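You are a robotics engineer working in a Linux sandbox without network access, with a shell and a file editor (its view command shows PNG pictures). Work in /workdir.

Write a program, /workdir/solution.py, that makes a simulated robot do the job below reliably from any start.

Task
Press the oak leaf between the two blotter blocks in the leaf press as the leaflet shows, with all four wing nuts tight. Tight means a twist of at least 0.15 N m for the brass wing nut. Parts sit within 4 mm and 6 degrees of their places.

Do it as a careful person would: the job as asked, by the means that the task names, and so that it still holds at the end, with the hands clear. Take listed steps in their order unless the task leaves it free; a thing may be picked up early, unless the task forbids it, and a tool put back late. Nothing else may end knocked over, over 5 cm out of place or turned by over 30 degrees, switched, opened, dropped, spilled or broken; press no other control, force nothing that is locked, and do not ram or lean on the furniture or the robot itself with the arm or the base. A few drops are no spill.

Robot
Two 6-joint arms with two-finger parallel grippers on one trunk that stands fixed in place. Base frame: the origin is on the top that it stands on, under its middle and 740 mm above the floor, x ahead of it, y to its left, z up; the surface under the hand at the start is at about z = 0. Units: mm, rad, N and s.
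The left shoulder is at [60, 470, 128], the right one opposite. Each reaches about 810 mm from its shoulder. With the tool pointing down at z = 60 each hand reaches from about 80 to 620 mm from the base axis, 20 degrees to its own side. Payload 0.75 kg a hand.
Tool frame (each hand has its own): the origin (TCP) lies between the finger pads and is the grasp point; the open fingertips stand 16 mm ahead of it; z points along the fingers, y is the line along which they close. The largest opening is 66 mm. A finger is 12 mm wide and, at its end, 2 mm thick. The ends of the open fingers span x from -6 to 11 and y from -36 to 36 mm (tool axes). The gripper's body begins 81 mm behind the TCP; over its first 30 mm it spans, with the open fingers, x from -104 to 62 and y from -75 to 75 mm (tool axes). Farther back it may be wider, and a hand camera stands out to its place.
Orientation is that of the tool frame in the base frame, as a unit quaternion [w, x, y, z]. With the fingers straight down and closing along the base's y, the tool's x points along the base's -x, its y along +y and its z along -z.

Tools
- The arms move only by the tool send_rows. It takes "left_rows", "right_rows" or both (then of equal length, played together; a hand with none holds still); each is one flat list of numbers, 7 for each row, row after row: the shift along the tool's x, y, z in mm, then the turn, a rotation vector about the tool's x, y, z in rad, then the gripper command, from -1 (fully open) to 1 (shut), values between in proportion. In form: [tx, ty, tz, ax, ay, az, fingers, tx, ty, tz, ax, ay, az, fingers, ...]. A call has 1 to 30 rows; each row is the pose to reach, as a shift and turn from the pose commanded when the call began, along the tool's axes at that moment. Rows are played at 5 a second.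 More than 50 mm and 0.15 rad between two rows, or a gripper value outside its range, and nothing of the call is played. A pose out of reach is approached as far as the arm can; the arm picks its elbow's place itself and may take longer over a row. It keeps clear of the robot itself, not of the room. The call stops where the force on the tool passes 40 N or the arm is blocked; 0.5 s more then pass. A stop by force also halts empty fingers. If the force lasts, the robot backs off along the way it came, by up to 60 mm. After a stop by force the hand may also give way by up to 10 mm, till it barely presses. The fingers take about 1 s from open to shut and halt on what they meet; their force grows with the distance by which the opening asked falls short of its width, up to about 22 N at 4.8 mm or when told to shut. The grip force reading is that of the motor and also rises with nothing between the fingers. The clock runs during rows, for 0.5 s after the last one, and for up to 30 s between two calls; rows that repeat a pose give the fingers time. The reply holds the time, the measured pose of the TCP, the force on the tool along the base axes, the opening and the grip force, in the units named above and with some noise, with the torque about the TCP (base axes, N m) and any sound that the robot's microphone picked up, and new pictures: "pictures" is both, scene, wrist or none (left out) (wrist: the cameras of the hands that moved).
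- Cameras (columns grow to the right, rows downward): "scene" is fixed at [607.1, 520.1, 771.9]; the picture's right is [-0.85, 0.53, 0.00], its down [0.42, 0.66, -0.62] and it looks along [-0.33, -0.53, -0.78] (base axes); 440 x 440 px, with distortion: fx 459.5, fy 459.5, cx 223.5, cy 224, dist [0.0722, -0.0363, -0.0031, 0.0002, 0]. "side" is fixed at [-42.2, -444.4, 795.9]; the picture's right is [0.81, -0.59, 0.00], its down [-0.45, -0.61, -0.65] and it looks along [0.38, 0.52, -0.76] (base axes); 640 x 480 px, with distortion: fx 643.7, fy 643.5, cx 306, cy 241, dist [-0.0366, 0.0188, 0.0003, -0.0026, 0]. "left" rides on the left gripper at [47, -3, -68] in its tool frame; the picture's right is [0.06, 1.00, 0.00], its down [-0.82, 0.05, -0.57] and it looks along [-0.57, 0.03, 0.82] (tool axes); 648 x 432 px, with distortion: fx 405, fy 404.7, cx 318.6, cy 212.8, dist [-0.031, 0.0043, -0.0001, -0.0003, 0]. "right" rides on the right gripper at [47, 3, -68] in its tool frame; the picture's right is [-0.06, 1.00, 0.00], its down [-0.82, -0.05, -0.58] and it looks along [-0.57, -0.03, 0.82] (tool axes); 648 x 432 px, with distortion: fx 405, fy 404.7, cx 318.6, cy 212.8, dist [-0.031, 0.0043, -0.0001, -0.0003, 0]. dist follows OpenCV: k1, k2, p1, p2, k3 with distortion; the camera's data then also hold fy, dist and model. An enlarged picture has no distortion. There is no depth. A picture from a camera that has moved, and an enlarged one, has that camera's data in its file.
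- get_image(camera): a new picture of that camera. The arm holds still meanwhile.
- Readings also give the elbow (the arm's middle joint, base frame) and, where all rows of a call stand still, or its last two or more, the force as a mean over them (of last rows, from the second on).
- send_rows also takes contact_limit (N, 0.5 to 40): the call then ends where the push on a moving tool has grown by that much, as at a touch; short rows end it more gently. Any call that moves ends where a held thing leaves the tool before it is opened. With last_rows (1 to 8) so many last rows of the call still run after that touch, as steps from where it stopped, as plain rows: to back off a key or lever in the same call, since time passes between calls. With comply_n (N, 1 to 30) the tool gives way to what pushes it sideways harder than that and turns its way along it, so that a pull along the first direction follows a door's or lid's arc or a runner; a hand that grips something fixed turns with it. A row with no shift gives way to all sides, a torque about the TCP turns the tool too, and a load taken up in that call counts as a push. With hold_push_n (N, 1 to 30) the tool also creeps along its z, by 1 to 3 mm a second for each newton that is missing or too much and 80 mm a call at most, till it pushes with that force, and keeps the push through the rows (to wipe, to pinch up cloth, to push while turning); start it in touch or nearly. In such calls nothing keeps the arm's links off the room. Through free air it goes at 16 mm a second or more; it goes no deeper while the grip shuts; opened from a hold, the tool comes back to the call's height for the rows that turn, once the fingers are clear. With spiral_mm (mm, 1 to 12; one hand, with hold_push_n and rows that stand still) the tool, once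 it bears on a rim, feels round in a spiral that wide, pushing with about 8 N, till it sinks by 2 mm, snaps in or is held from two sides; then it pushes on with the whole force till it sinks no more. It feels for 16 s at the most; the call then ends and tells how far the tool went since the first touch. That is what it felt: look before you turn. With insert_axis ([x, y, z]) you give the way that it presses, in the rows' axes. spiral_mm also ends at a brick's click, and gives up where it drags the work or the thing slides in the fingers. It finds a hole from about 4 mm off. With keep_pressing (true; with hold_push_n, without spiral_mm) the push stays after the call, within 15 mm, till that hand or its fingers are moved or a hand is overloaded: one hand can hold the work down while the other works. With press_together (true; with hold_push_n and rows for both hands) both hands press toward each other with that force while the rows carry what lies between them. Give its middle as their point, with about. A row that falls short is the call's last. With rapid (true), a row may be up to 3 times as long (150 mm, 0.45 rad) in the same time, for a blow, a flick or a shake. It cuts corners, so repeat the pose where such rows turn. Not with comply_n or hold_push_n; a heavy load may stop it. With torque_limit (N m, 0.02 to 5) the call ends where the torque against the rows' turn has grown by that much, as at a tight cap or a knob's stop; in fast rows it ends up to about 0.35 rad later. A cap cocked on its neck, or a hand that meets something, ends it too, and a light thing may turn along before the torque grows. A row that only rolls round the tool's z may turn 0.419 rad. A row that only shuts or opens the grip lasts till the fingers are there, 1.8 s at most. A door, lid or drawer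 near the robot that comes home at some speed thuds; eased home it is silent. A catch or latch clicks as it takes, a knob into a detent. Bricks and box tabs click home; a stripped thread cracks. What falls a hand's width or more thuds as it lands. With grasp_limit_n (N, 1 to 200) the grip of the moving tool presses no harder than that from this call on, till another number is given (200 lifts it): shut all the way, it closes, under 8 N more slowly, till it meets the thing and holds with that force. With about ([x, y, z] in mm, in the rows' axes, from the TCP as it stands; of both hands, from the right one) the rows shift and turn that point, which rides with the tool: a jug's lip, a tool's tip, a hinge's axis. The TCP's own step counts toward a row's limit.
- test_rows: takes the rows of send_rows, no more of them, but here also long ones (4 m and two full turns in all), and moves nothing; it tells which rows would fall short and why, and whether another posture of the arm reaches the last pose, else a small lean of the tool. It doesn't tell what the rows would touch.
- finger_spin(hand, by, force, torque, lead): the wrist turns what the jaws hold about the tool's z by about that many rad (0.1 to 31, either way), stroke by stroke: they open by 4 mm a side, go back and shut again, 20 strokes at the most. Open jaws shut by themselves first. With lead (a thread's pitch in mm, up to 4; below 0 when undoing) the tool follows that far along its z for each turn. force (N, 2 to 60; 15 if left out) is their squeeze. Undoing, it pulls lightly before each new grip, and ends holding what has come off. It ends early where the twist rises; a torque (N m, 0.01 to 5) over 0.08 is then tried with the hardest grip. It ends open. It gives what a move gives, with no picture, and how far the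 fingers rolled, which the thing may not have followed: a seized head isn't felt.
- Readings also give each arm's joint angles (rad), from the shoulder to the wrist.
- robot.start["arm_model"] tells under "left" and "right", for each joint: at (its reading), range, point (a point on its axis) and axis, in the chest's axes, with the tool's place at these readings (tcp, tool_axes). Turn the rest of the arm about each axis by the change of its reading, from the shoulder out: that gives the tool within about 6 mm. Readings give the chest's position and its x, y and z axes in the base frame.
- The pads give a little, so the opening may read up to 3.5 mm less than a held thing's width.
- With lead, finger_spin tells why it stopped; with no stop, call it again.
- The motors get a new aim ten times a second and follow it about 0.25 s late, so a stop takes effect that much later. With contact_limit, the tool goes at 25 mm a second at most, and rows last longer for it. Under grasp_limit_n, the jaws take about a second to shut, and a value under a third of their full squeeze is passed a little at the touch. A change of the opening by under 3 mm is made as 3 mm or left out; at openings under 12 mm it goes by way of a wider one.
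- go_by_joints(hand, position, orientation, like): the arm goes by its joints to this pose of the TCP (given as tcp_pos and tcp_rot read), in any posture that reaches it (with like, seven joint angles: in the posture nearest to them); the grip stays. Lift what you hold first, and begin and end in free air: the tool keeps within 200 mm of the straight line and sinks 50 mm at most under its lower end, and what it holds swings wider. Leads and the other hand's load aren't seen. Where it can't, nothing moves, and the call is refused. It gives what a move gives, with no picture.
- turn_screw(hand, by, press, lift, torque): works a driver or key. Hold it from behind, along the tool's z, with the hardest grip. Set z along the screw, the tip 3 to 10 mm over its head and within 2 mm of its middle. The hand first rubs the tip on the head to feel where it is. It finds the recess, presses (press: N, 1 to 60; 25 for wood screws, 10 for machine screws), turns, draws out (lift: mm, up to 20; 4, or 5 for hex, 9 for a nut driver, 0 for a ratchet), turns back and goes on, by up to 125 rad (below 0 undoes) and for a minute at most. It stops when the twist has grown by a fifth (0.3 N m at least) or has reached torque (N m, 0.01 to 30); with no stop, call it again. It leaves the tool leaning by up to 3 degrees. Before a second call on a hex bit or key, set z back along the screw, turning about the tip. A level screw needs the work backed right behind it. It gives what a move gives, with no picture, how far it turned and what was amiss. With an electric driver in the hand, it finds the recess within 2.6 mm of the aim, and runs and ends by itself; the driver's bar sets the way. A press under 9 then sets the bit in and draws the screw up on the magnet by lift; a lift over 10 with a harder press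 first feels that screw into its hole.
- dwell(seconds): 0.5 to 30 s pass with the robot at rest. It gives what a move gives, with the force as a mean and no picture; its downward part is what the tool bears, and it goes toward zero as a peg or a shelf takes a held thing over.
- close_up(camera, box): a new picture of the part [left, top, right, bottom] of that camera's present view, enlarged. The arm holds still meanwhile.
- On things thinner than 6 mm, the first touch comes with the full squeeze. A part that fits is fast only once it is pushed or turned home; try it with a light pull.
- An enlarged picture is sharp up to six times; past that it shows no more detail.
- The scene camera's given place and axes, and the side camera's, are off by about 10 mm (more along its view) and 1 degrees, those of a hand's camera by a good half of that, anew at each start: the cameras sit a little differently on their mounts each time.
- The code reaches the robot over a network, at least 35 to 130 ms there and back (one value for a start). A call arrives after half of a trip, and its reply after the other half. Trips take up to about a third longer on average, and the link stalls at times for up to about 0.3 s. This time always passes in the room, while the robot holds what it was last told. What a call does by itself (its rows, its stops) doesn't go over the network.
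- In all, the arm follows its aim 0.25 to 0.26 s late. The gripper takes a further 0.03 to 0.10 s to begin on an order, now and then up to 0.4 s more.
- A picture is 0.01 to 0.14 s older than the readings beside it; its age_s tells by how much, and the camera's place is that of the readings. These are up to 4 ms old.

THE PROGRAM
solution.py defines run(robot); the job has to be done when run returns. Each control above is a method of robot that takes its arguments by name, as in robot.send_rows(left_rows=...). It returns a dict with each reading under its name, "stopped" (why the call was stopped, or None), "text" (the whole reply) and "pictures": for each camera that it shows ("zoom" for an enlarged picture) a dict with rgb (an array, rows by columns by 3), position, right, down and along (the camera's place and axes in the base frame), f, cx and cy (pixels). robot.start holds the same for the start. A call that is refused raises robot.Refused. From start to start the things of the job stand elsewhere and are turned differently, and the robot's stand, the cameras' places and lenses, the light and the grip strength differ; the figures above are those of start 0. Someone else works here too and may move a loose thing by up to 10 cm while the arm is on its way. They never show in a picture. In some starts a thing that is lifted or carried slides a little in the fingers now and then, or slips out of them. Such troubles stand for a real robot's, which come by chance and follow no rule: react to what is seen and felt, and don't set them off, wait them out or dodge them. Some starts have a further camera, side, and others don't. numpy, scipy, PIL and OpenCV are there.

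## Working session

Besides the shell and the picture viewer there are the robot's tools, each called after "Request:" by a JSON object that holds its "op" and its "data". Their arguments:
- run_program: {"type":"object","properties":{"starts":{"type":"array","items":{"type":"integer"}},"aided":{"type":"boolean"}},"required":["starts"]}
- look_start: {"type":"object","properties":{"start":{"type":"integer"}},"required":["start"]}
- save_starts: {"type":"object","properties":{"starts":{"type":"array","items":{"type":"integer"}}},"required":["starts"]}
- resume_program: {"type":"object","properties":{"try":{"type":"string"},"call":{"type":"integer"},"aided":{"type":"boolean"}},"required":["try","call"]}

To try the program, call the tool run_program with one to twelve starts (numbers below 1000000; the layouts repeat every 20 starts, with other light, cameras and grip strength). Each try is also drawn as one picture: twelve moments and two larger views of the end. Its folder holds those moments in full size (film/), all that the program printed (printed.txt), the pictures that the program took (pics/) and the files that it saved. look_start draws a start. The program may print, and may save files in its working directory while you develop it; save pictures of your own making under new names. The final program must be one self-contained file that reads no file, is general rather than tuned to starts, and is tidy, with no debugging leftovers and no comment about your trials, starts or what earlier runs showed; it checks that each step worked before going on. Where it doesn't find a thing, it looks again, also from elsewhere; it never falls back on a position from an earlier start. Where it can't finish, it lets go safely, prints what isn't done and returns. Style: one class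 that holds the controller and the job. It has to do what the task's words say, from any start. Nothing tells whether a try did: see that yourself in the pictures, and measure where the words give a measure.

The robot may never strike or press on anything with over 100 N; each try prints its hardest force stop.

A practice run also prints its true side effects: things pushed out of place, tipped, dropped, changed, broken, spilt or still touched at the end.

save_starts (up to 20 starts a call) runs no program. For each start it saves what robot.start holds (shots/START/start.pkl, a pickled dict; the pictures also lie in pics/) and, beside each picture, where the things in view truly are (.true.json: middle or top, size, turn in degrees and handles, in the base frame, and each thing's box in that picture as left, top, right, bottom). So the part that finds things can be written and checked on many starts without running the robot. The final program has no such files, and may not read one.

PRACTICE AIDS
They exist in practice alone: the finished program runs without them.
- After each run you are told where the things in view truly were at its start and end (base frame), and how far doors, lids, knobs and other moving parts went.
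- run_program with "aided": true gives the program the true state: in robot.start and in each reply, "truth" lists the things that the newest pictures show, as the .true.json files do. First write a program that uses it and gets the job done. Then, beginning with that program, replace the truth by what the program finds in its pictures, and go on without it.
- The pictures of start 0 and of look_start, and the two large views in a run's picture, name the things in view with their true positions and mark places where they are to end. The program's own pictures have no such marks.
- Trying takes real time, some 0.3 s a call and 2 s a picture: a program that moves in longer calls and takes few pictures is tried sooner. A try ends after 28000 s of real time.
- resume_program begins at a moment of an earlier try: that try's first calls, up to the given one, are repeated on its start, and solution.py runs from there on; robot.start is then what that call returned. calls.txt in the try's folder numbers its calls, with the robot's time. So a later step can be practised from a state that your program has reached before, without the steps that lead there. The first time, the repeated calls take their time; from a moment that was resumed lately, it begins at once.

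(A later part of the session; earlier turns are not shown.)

Request:
{"op": "run_program", "data": {"starts": [424,425,426,427,428,429,430,431]}}

```text
start 424: the program ran to its end; ended at 1670 s after 1266 calls; force stops 0; side effects: none; picture: runs/084_start424/film.png
truly, at the start (base frame, mm): leaf press base middle [297.0, 29.0, 40.0], turned 25.0 degrees; blotter block middle [210.0, 220.0, 26.0], turned -90.0 degrees; blotter block middle [390.0, 220.0, 26.0], turned -90.0 degrees; orange oak leaf middle [300.0, 225.0, 22.0], turned -90.0 degrees; press top plate middle [230.0, -255.0, 43.0], turned -90.0 degrees; brass wing nut middle [335.0, -215.0, 20.0], turned -90.0 degrees; brass wing nut middle [405.0, -215.0, 20.0], turned -90.0 degrees; brass wing nut middle [335.0, -295.0, 20.0], turned -90.0 degrees; brass wing nut middle [405.0, -295.0, 20.0], turned -90.0 degrees; press parts board middle [305.0, -15.0, 11.0], turned -90.0 degrees; leaf press leaflet middle [561.0, 5.0, 133.0], turned -89.0 degrees
truly, at the end (base frame, mm): leaf press base middle [297.0, 29.0, 40.0], turned 24.0 degrees; blotter block middle [296.0, 30.0, 44.0], turned 24.0 degrees; blotter block middle [296.0, 29.0, 33.0], turned 24.0 degrees; orange oak leaf middle [292.0, 28.0, 39.0], turned 24.0 degrees; press top plate middle [296.0, 30.0, 72.0], turned -156.0 degrees; brass wing nut middle [231.0, -42.0, 73.0], turned 106.0 degrees; brass wing nut middle [200.0, 29.0, 73.0], turned 88.0 degrees; brass wing nut middle [363.0, 101.0, 73.0], turned 142.0 degrees; brass wing nut middle [394.0, 29.0, 73.0], turned 158.0 degrees; striped runner middle [341.0, 480.0, 15.0], its own corners [[341.0, 455.0, 1.0], [194.0, 528.0, 25.0], [211.0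, 397.0, 1.0], [498.0, 448.0, 1.0]], 25% lying open; press parts board middle [305.0, -15.0, 11.0], turned -90.0 degrees
Trying again: the left arm was stopped: stopped in row 10 (left hand): the held thing left the tool; the commanded pose is now the measured one
The leaf is pressed.

start 425: the program ran to its end; ended at 1728 s after 1354 calls; force stops 0; side effects: none; picture: runs/084_start425/film.png
truly, at the start (base frame, mm): leaf press base middle [312.0, 57.0, 40.0], turned -72.0 degrees; blotter block middle [255.0, 273.0, 26.0], turned -89.0 degrees; blotter block middle [435.0, 276.0, 26.0], turned -89.0 degrees; orange oak leaf middle [345.0, 279.0, 22.0], turned -89.0 degrees; press top plate middle [283.0, -202.0, 43.0], turned -89.0 degrees; brass wing nut middle [387.0, -160.0, 20.0], turned -89.0 degrees; brass wing nut middle [457.0, -159.0, 20.0], turned -89.0 degrees; brass wing nut middle [389.0, -240.0, 20.0], turned -89.0 degrees; brass wing nut middle [448.0, -251.0, 16.0], turned -34.0 degrees; press parts board middle [354.0, 40.0, 11.0], turned -89.0 degrees; leaf press leaflet middle [620.0, 26.0, 133.0], turned -89.0 degrees
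truly, at the end (base frame, mm): leaf press base middle [313.0, 58.0, 40.0], turned -74.0 degrees; blotter block middle [311.0, 58.0, 33.0], turned -75.0 degrees; blotter block middle [311.0, 59.0, 44.0], turned -74.0 degrees; orange oak leaf middle [312.0, 62.0, 39.0], turned -74.0 degrees; press top plate middle [314.0, 58.0, 72.0], turned -74.0 degrees; brass wing nut middle [300.0, -38.0, 73.0], turned 80.0 degrees; brass wing nut middle [375.0, -17.0, 73.0], turned 87.0 degrees; brass wing nut middle [251.0, 133.0, 73.0], turned 142.0 degrees; brass wing nut middle [326.0, 154.0, 73.0], turned 163.0 degrees; striped runner middle [391.0, 529.0, 15.0], its own corners [[391.0, 505.0, 1.0], [244.0, 578.0, 25.0], [261.0, 447.0, 1.0], [548.0, 497.0, 1.0]], 25% lying open; press parts board middle [354.0, 40.0, 11.0], turned -89.0 degrees
Trying again: the leaf does not sit in its place
The leaf is pressed.

start 426: the program ran to its end; ended at 1786 s after 1261 calls; force stops 0; side effects: none; picture: runs/084_start426/film.png
truly, at the start (base frame, mm): leaf press base middle [245.0, -1.0, 40.0], turned 31.0 degrees; blotter block middle [210.0, 220.0, 26.0], turned -90.0 degrees; blotter block middle [390.0, 220.0, 26.0], turned -90.0 degrees; orange oak leaf middle [300.0, 225.0, 22.0], turned -90.0 degrees; press top plate middle [230.0, -255.0, 43.0], turned -90.0 degrees; brass wing nut middle [345.0, -225.0, 15.0], turned 96.0 degrees; brass wing nut middle [416.0, -207.0, 16.0], turned -70.0 degrees; brass wing nut middle [335.0, -295.0, 20.0], turned -90.0 degrees; brass wing nut middle [414.0, -280.0, 16.0], turned -104.0 degrees; press parts board middle [305.0, -15.0, 11.0], turned -90.0 degrees; leaf press leaflet middle [564.0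, -4.0, 133.0], turned -91.0 degrees
truly, at the end (base frame, mm): leaf press base middle [244.0, -1.0, 40.0], turned 30.0 degrees; blotter block middle [245.0, -3.0, 44.0], turned -150.0 degrees; blotter block middle [243.0, -1.0, 33.0], turned -149.0 degrees; orange oak leaf middle [249.0, 0.0, 39.0], turned -150.0 degrees; press top plate middle [244.0, -2.0, 72.0], turned -150.0 degrees; brass wing nut middle [148.0, -12.0, 73.0], turned -68.0 degrees; brass wing nut middle [341.0, 11.0, 73.0], turned -38.0 degrees; brass wing nut middle [187.0, -80.0, 73.0], turned 75.0 degrees; brass wing nut middle [301.0, 78.0, 73.0], turned -17.0 degrees; striped runner middle [341.0, 480.0, 15.0], its own corners [[341.0, 455.0, 1.0], [194.0, 528.0, 25.0], [211.0, 397.0, 1.0], [498.0, 448.0, 1.0]], 25% lying open; press parts board middle [305.0, -15.0, 11.0], turned -90.0 degrees
The leaf is pressed.

start 427: the program ran to its end; ended at 1734 s after 1273 calls; force stops 0; side effects: none; picture: runs/084_start427/film.png
truly, at the start (base frame, mm): leaf press base middle [262.0, -49.0, 40.0], turned 174.0 degrees; blotter block middle [216.0, 228.0, 26.0], turned -92.0 degrees; blotter block middle [396.0, 223.0, 26.0], turned -92.0 degrees; orange oak leaf middle [306.0, 231.0, 22.0], turned -92.0 degrees; press top plate middle [222.0, -247.0, 43.0], turned -92.0 degrees; brass wing nut middle [313.0, -204.0, 16.0], turned -17.0 degrees; brass wing nut middle [398.0, -212.0, 20.0], turned -92.0 degrees; brass wing nut middle [325.0, -290.0, 20.0], turned -92.0 degrees; brass wing nut middle [392.0, -304.0, 16.0], turned 84.0 degrees; press parts board middle [304.0, -9.0, 11.0], turned -92.0 degrees; leaf press leaflet middle [571.0, -54.0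, 133.0], turned -90.0 degrees
truly, at the end (base frame, mm): leaf press base middle [260.0, -49.0, 40.0], turned 172.0 degrees; blotter block middle [259.0, -49.0, 44.0], turned -8.0 degrees; blotter block middle [260.0, -49.0, 33.0], turned -8.0 degrees; orange oak leaf middle [265.0, -50.0, 39.0], turned 172.0 degrees; press top plate middle [260.0, -51.0, 72.0], turned 172.0 degrees; brass wing nut middle [354.0, -23.0, 73.0], turned -93.0 degrees; brass wing nut middle [167.0, -76.0, 73.0], turned 95.0 degrees; brass wing nut middle [343.0, -100.0, 73.0], turned 71.0 degrees; brass wing nut middle [177.0, 2.0, 73.0], turned -75.0 degrees; striped runner middle [341.0, 480.0, 15.0], its own corners [[341.0, 455.0, 1.0], [194.0, 528.0, 25.0], [211.0, 397.0, 1.0], [498.0, 448.0, 1.0]], 25% lying open; press parts board middle [304.0, -9.0, 11.0], turned -92.0 degrees; leaf press leaflet middle [571.0, -54.0, 133.0], turned -90.0 degrees
The leaf is pressed.

start 428: the program ran to its end; ended at 1793 s after 1333 calls; force stops 0; side effects: none; picture: runs/084_start428/film.png
truly, at the start (base frame, mm): leaf press base middle [291.0, 26.0, 40.0], turned 1.0 degrees; blotter block middle [217.0, 320.0, 26.0], turned -92.0 degrees; blotter block middle [397.0, 313.0, 26.0], turned -92.0 degrees; orange oak leaf middle [307.0, 322.0, 22.0], turned -92.0 degrees; press top plate middle [218.0, -155.0, 43.0], turned -92.0 degrees; brass wing nut middle [325.0, -120.0, 20.0], turned -92.0 degrees; brass wing nut middle [394.0, -122.0, 20.0], turned -92.0 degrees; brass wing nut middle [321.0, -199.0, 20.0], turned -92.0 degrees; brass wing nut middle [400.0, -204.0, 16.0], turned -92.0 degrees; press parts board middle [302.0, 82.0, 11.0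], turned -92.0 degrees; leaf press leaflet middle [575.0, 85.0, 133.0], turned -90.0 degrees
truly, at the end (base frame, mm): leaf press base middle [291.0, 26.0, 40.0], turned -1.0 degrees; blotter block middle [291.0, 27.0, 44.0], turned -1.0 degrees; blotter block middle [292.0, 27.0, 33.0], turned -2.0 degrees; orange oak leaf middle [285.0, 28.0, 39.0], turned -2.0 degrees; press top plate middle [291.0, 28.0, 72.0], turned 179.0 degrees; brass wing nut middle [203.0, 67.0, 73.0], turned 74.0 degrees; brass wing nut middle [202.0, -11.0, 73.0], turned 130.0 degrees; brass wing nut middle [380.0, -14.0, 73.0], turned 83.0 degrees; brass wing nut middle [381.0, 64.0, 73.0], turned 98.0 degrees; striped runner middle [341.0, 579.0, 15.0], its own corners [[341.0, 555.0, 1.0], [194.0, 628.0, 25.0], [211.0, 497.0, 1.0], [498.0, 547.0, 1.0]], 25% lying open; press parts board middle [303.0, 82.0, 11.0], turned -92.0 degrees; leaf press leaflet middle [575.0, 85.0, 133.0], turned -90.0 degrees
Trying again: the fingers slipped off a wing nut
Trying again: the fingers slipped off a wing nut
The leaf is pressed.

start 429: the program ran to its end; ended at 1836 s after 1376 calls; force stops 0; side effects: none; picture: runs/084_start429/film.png
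truly, at the start (base frame, mm): leaf press base middle [255.0, 85.0, 40.0], turned -90.0 degrees; blotter block middle [210.0, 320.0, 26.0], turned -90.0 degrees; blotter block middle [390.0, 320.0, 26.0], turned -90.0 degrees; orange oak leaf middle [300.0, 325.0, 22.0], turned -90.0 degrees; press top plate middle [230.0, -155.0, 43.0], turned -90.0 degrees; brass wing nut middle [335.0, -115.0, 20.0], turned -90.0 degrees; brass wing nut middle [405.0, -115.0, 20.0], turned -90.0 degrees; brass wing nut middle [335.0, -195.0, 20.0], turned -90.0 degrees; brass wing nut middle [423.0, -216.0, 16.0], turned -118.0 degrees; press parts board middle [305.0, 85.0, 11.0], turned -90.0 degrees; leaf press leaflet middle [566.0, 109.0, 133.0], turned -91.0 degrees
truly, at the end (base frame, mm): leaf press base middle [256.0, 86.0, 40.0], turned -92.0 degrees; blotter block middle [258.0, 87.0, 44.0], turned -93.0 degrees; blotter block middle [259.0, 86.0, 33.0], turned -93.0 degrees; orange oak leaf middle [259.0, 90.0, 39.0], turned -93.0 degrees; press top plate middle [256.0, 85.0, 72.0], turned -93.0 degrees; brass wing nut middle [292.0, -5.0, 73.0], turned 106.0 degrees; brass wing nut middle [214.0, -2.0, 73.0], turned 98.0 degrees; brass wing nut middle [220.0, 176.0, 73.0], turned 127.0 degrees; brass wing nut middle [298.0, 173.0, 73.0], turned -23.0 degrees; striped runner middle [341.0, 579.0, 15.0], its own corners [[341.0, 555.0, 1.0], [194.0, 628.0, 25.0], [211.0, 497.0, 1.0], [498.0, 547.0, 1.0]], 25% lying open; press parts board middle [305.0, 85.0, 11.0], turned -90.0 degrees; leaf press leaflet middle [566.0, 109.0, 133.0], turned -91.0 degrees
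Trying again: the upper blotter does not sit in its place
Trying again: the leaf does not sit in its place
The leaf is pressed.

start 430: the program ran to its end; ended at 1527 s after 1168 calls; force stops 0; side effects: none; picture: runs/084_start430/film.png
truly, at the start (base frame, mm): leaf press base middle [295.0, 22.0, 40.0], turned -62.0 degrees; blotter block middle [219.0, 250.0, 26.0], turned -92.0 degrees; blotter block middle [398.0, 243.0, 26.0], turned -92.0 degrees; orange oak leaf middle [309.0, 251.0, 22.0], turned -92.0 degrees; press top plate middle [219.0, -225.0, 43.0], turned -92.0 degrees; brass wing nut middle [325.0, -190.0, 20.0], turned -92.0 degrees; brass wing nut middle [395.0, -193.0, 20.0], turned -92.0 degrees; brass wing nut middle [322.0, -270.0, 20.0], turned -92.0 degrees; brass wing nut middle [392.0, -273.0, 20.0], turned -92.0 degrees; press parts board middle [304.0, 11.0, 11.0], turned -92.0 degrees; leaf press leaflet middle [575.0, -15.0, 133.0], turned -90.0 degrees
truly, at the end (base frame, mm): leaf press base middle [295.0, 21.0, 40.0], turned -64.0 degrees; blotter block middle [295.0, 21.0, 44.0], turned -65.0 degrees; blotter block middle [294.0, 22.0, 33.0], turned -64.0 degrees; orange oak leaf middle [292.0, 26.0, 39.0], turned -64.0 degrees; press top plate middle [295.0, 22.0, 72.0], turned -64.0 degrees; brass wing nut middle [368.0, -42.0, 73.0], turned 80.0 degrees; brass wing nut middle [291.0, 118.0, 73.0], turned 148.0 degrees; brass wing nut middle [221.0, 85.0, 73.0], turned 125.0 degrees; brass wing nut middle [298.0, -76.0, 73.0], turned 72.0 degrees; striped runner middle [341.0, 479.0, 15.0], its own corners [[341.0, 455.0, 1.0], [194.0, 528.0, 25.0], [211.0, 397.0, 1.0], [498.0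, 447.0, 1.0]], 25% lying open; press parts board middle [304.0, 12.0, 11.0], turned -92.0 degrees
The leaf is pressed.

start 431: the program ran to its end; ended at 1901 s after 1472 calls; force stops 0; side effects: none; picture: runs/084_start431/film.png
truly, at the start (base frame, mm): leaf press base middle [277.0, -8.0, 40.0], turned -179.0 degrees; blotter block middle [222.0, 228.0, 26.0], turned -92.0 degrees; blotter block middle [402.0, 220.0, 26.0], turned -92.0 degrees; orange oak leaf middle [312.0, 229.0, 22.0], turned -92.0 degrees; press top plate middle [221.0, -247.0, 43.0], turned -92.0 degrees; brass wing nut middle [328.0, -212.0, 20.0], turned -92.0 degrees; brass wing nut middle [398.0, -215.0, 20.0], turned -92.0 degrees; brass wing nut middle [340.0, -297.0, 16.0], turned 118.0 degrees; brass wing nut middle [394.0, -295.0, 20.0], turned -92.0 degrees; press parts board middle [306.0, -11.0, 11.0], turned -92.0 degrees; leaf press leaflet middle [575.0, -15.0, 133.0], turned -90.0 degrees
truly, at the end (base frame, mm): leaf press base middle [277.0, -9.0, 40.0], turned -180.0 degrees; blotter block middle [275.0, -8.0, 44.0], turned 0.0 degrees; blotter block middle [278.0, -9.0, 33.0], turned 1.0 degrees; orange oak leaf middle [272.0, -10.0, 39.0], turned 1.0 degrees; press top plate middle [277.0, -7.0, 72.0], turned -180.0 degrees; brass wing nut middle [188.0, -48.0, 73.0], turned 121.0 degrees; brass wing nut middle [188.0, 30.0, 73.0], turned 37.0 degrees; brass wing nut middle [366.0, 31.0, 73.0], turned -76.0 degrees; brass wing nut middle [366.0, -47.0, 73.0], turned 12.0 degrees; striped runner middle [341.0, 480.0, 15.0], its own corners [[341.0, 455.0, 1.0], [194.0, 528.0, 25.0], [211.0, 397.0, 1.0], [498.0, 448.0,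 1.0]], 25% lying open; press parts board middle [306.0, -11.0, 11.0], turned -93.0 degrees
Trying again: a wing nut is not where it was
Trying again: the fingers slipped off a wing nut
Trying again: the fingers slipped off a wing nut
Trying again: the fingers slipped off a wing nut
The leaf is pressed.
```

View /workdir/runs/084_start429/film.png

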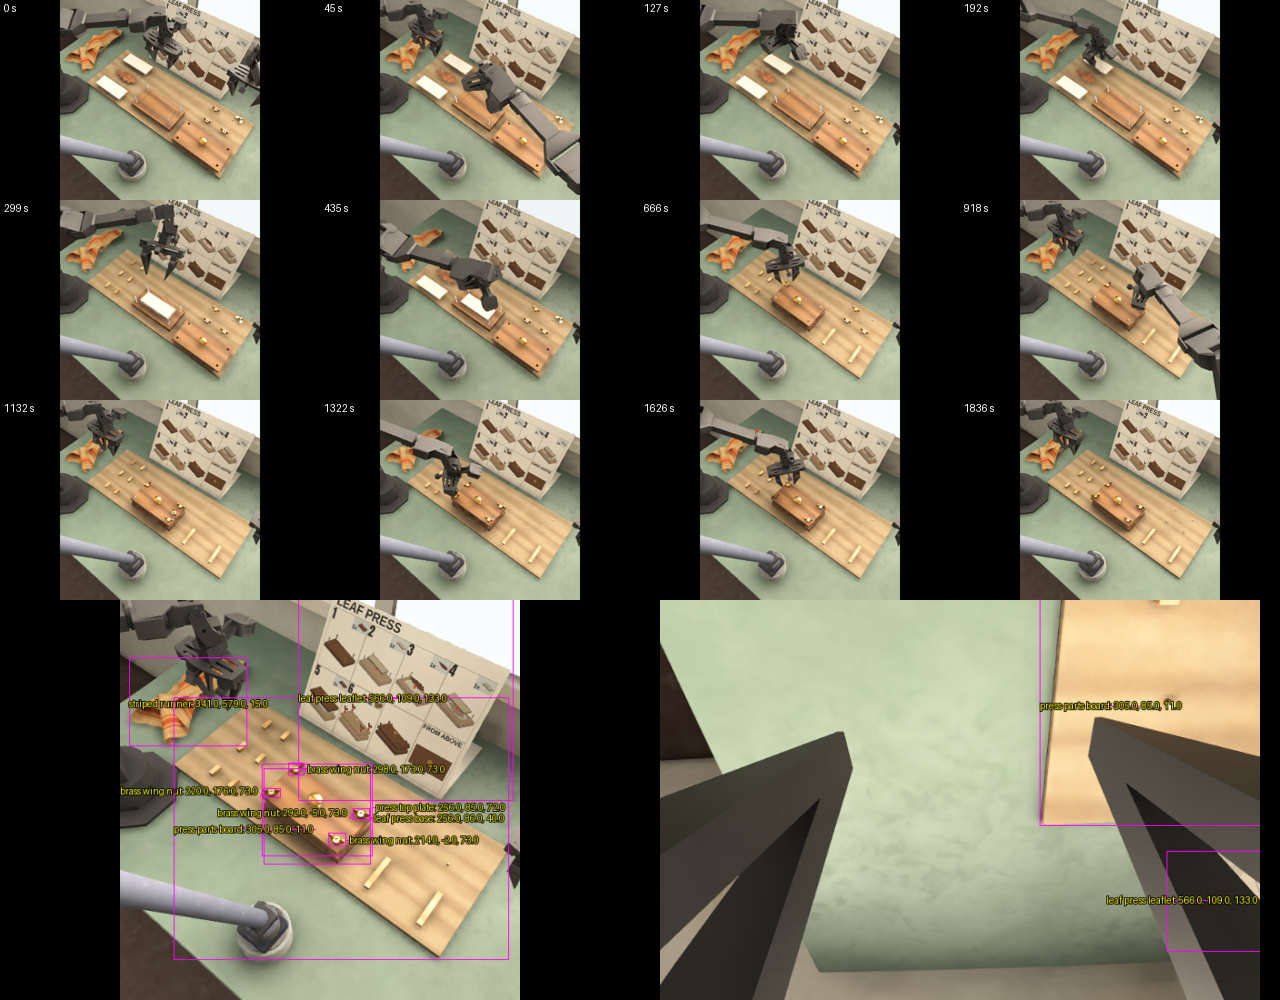

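```bash
cd /workdir; md5sum solution.py runs/083_start412/solution.py runs/084_start431/solution.py; cat runs/08[34]_start4*/printed.txt | sed 's/stopped in row [0-9]* ([a-z ]*)//; s/the \(left\|right\) arm/an arm/' | sort | uniq -c | sort -rn; grep -l "left the tool\|has slipped" runs/08[34]_start4*/printed.txt | wc -l
```

```text
18fc7e11016dfe10e526d9c679485830  solution.py
18fc7e11016dfe10e526d9c679485830  runs/083_start412/solution.py
18fc7e11016dfe10e526d9c679485830  runs/084_start431/solution.py
     20 The leaf is pressed.
      8 Trying again: the fingers slipped off a wing nut
      6 Trying again: an arm was stopped: : the held thing left the tool; the commanded pose is now the measured one
      3 Trying again: the leaf does not sit in its place
      1 Trying again: the wing nut has slipped
      1 Trying again: the upper blotter does not sit in its place
      1 Trying again: the fingers missed the wing nut
      1 Trying again: a wing nut is not where it was
5
```

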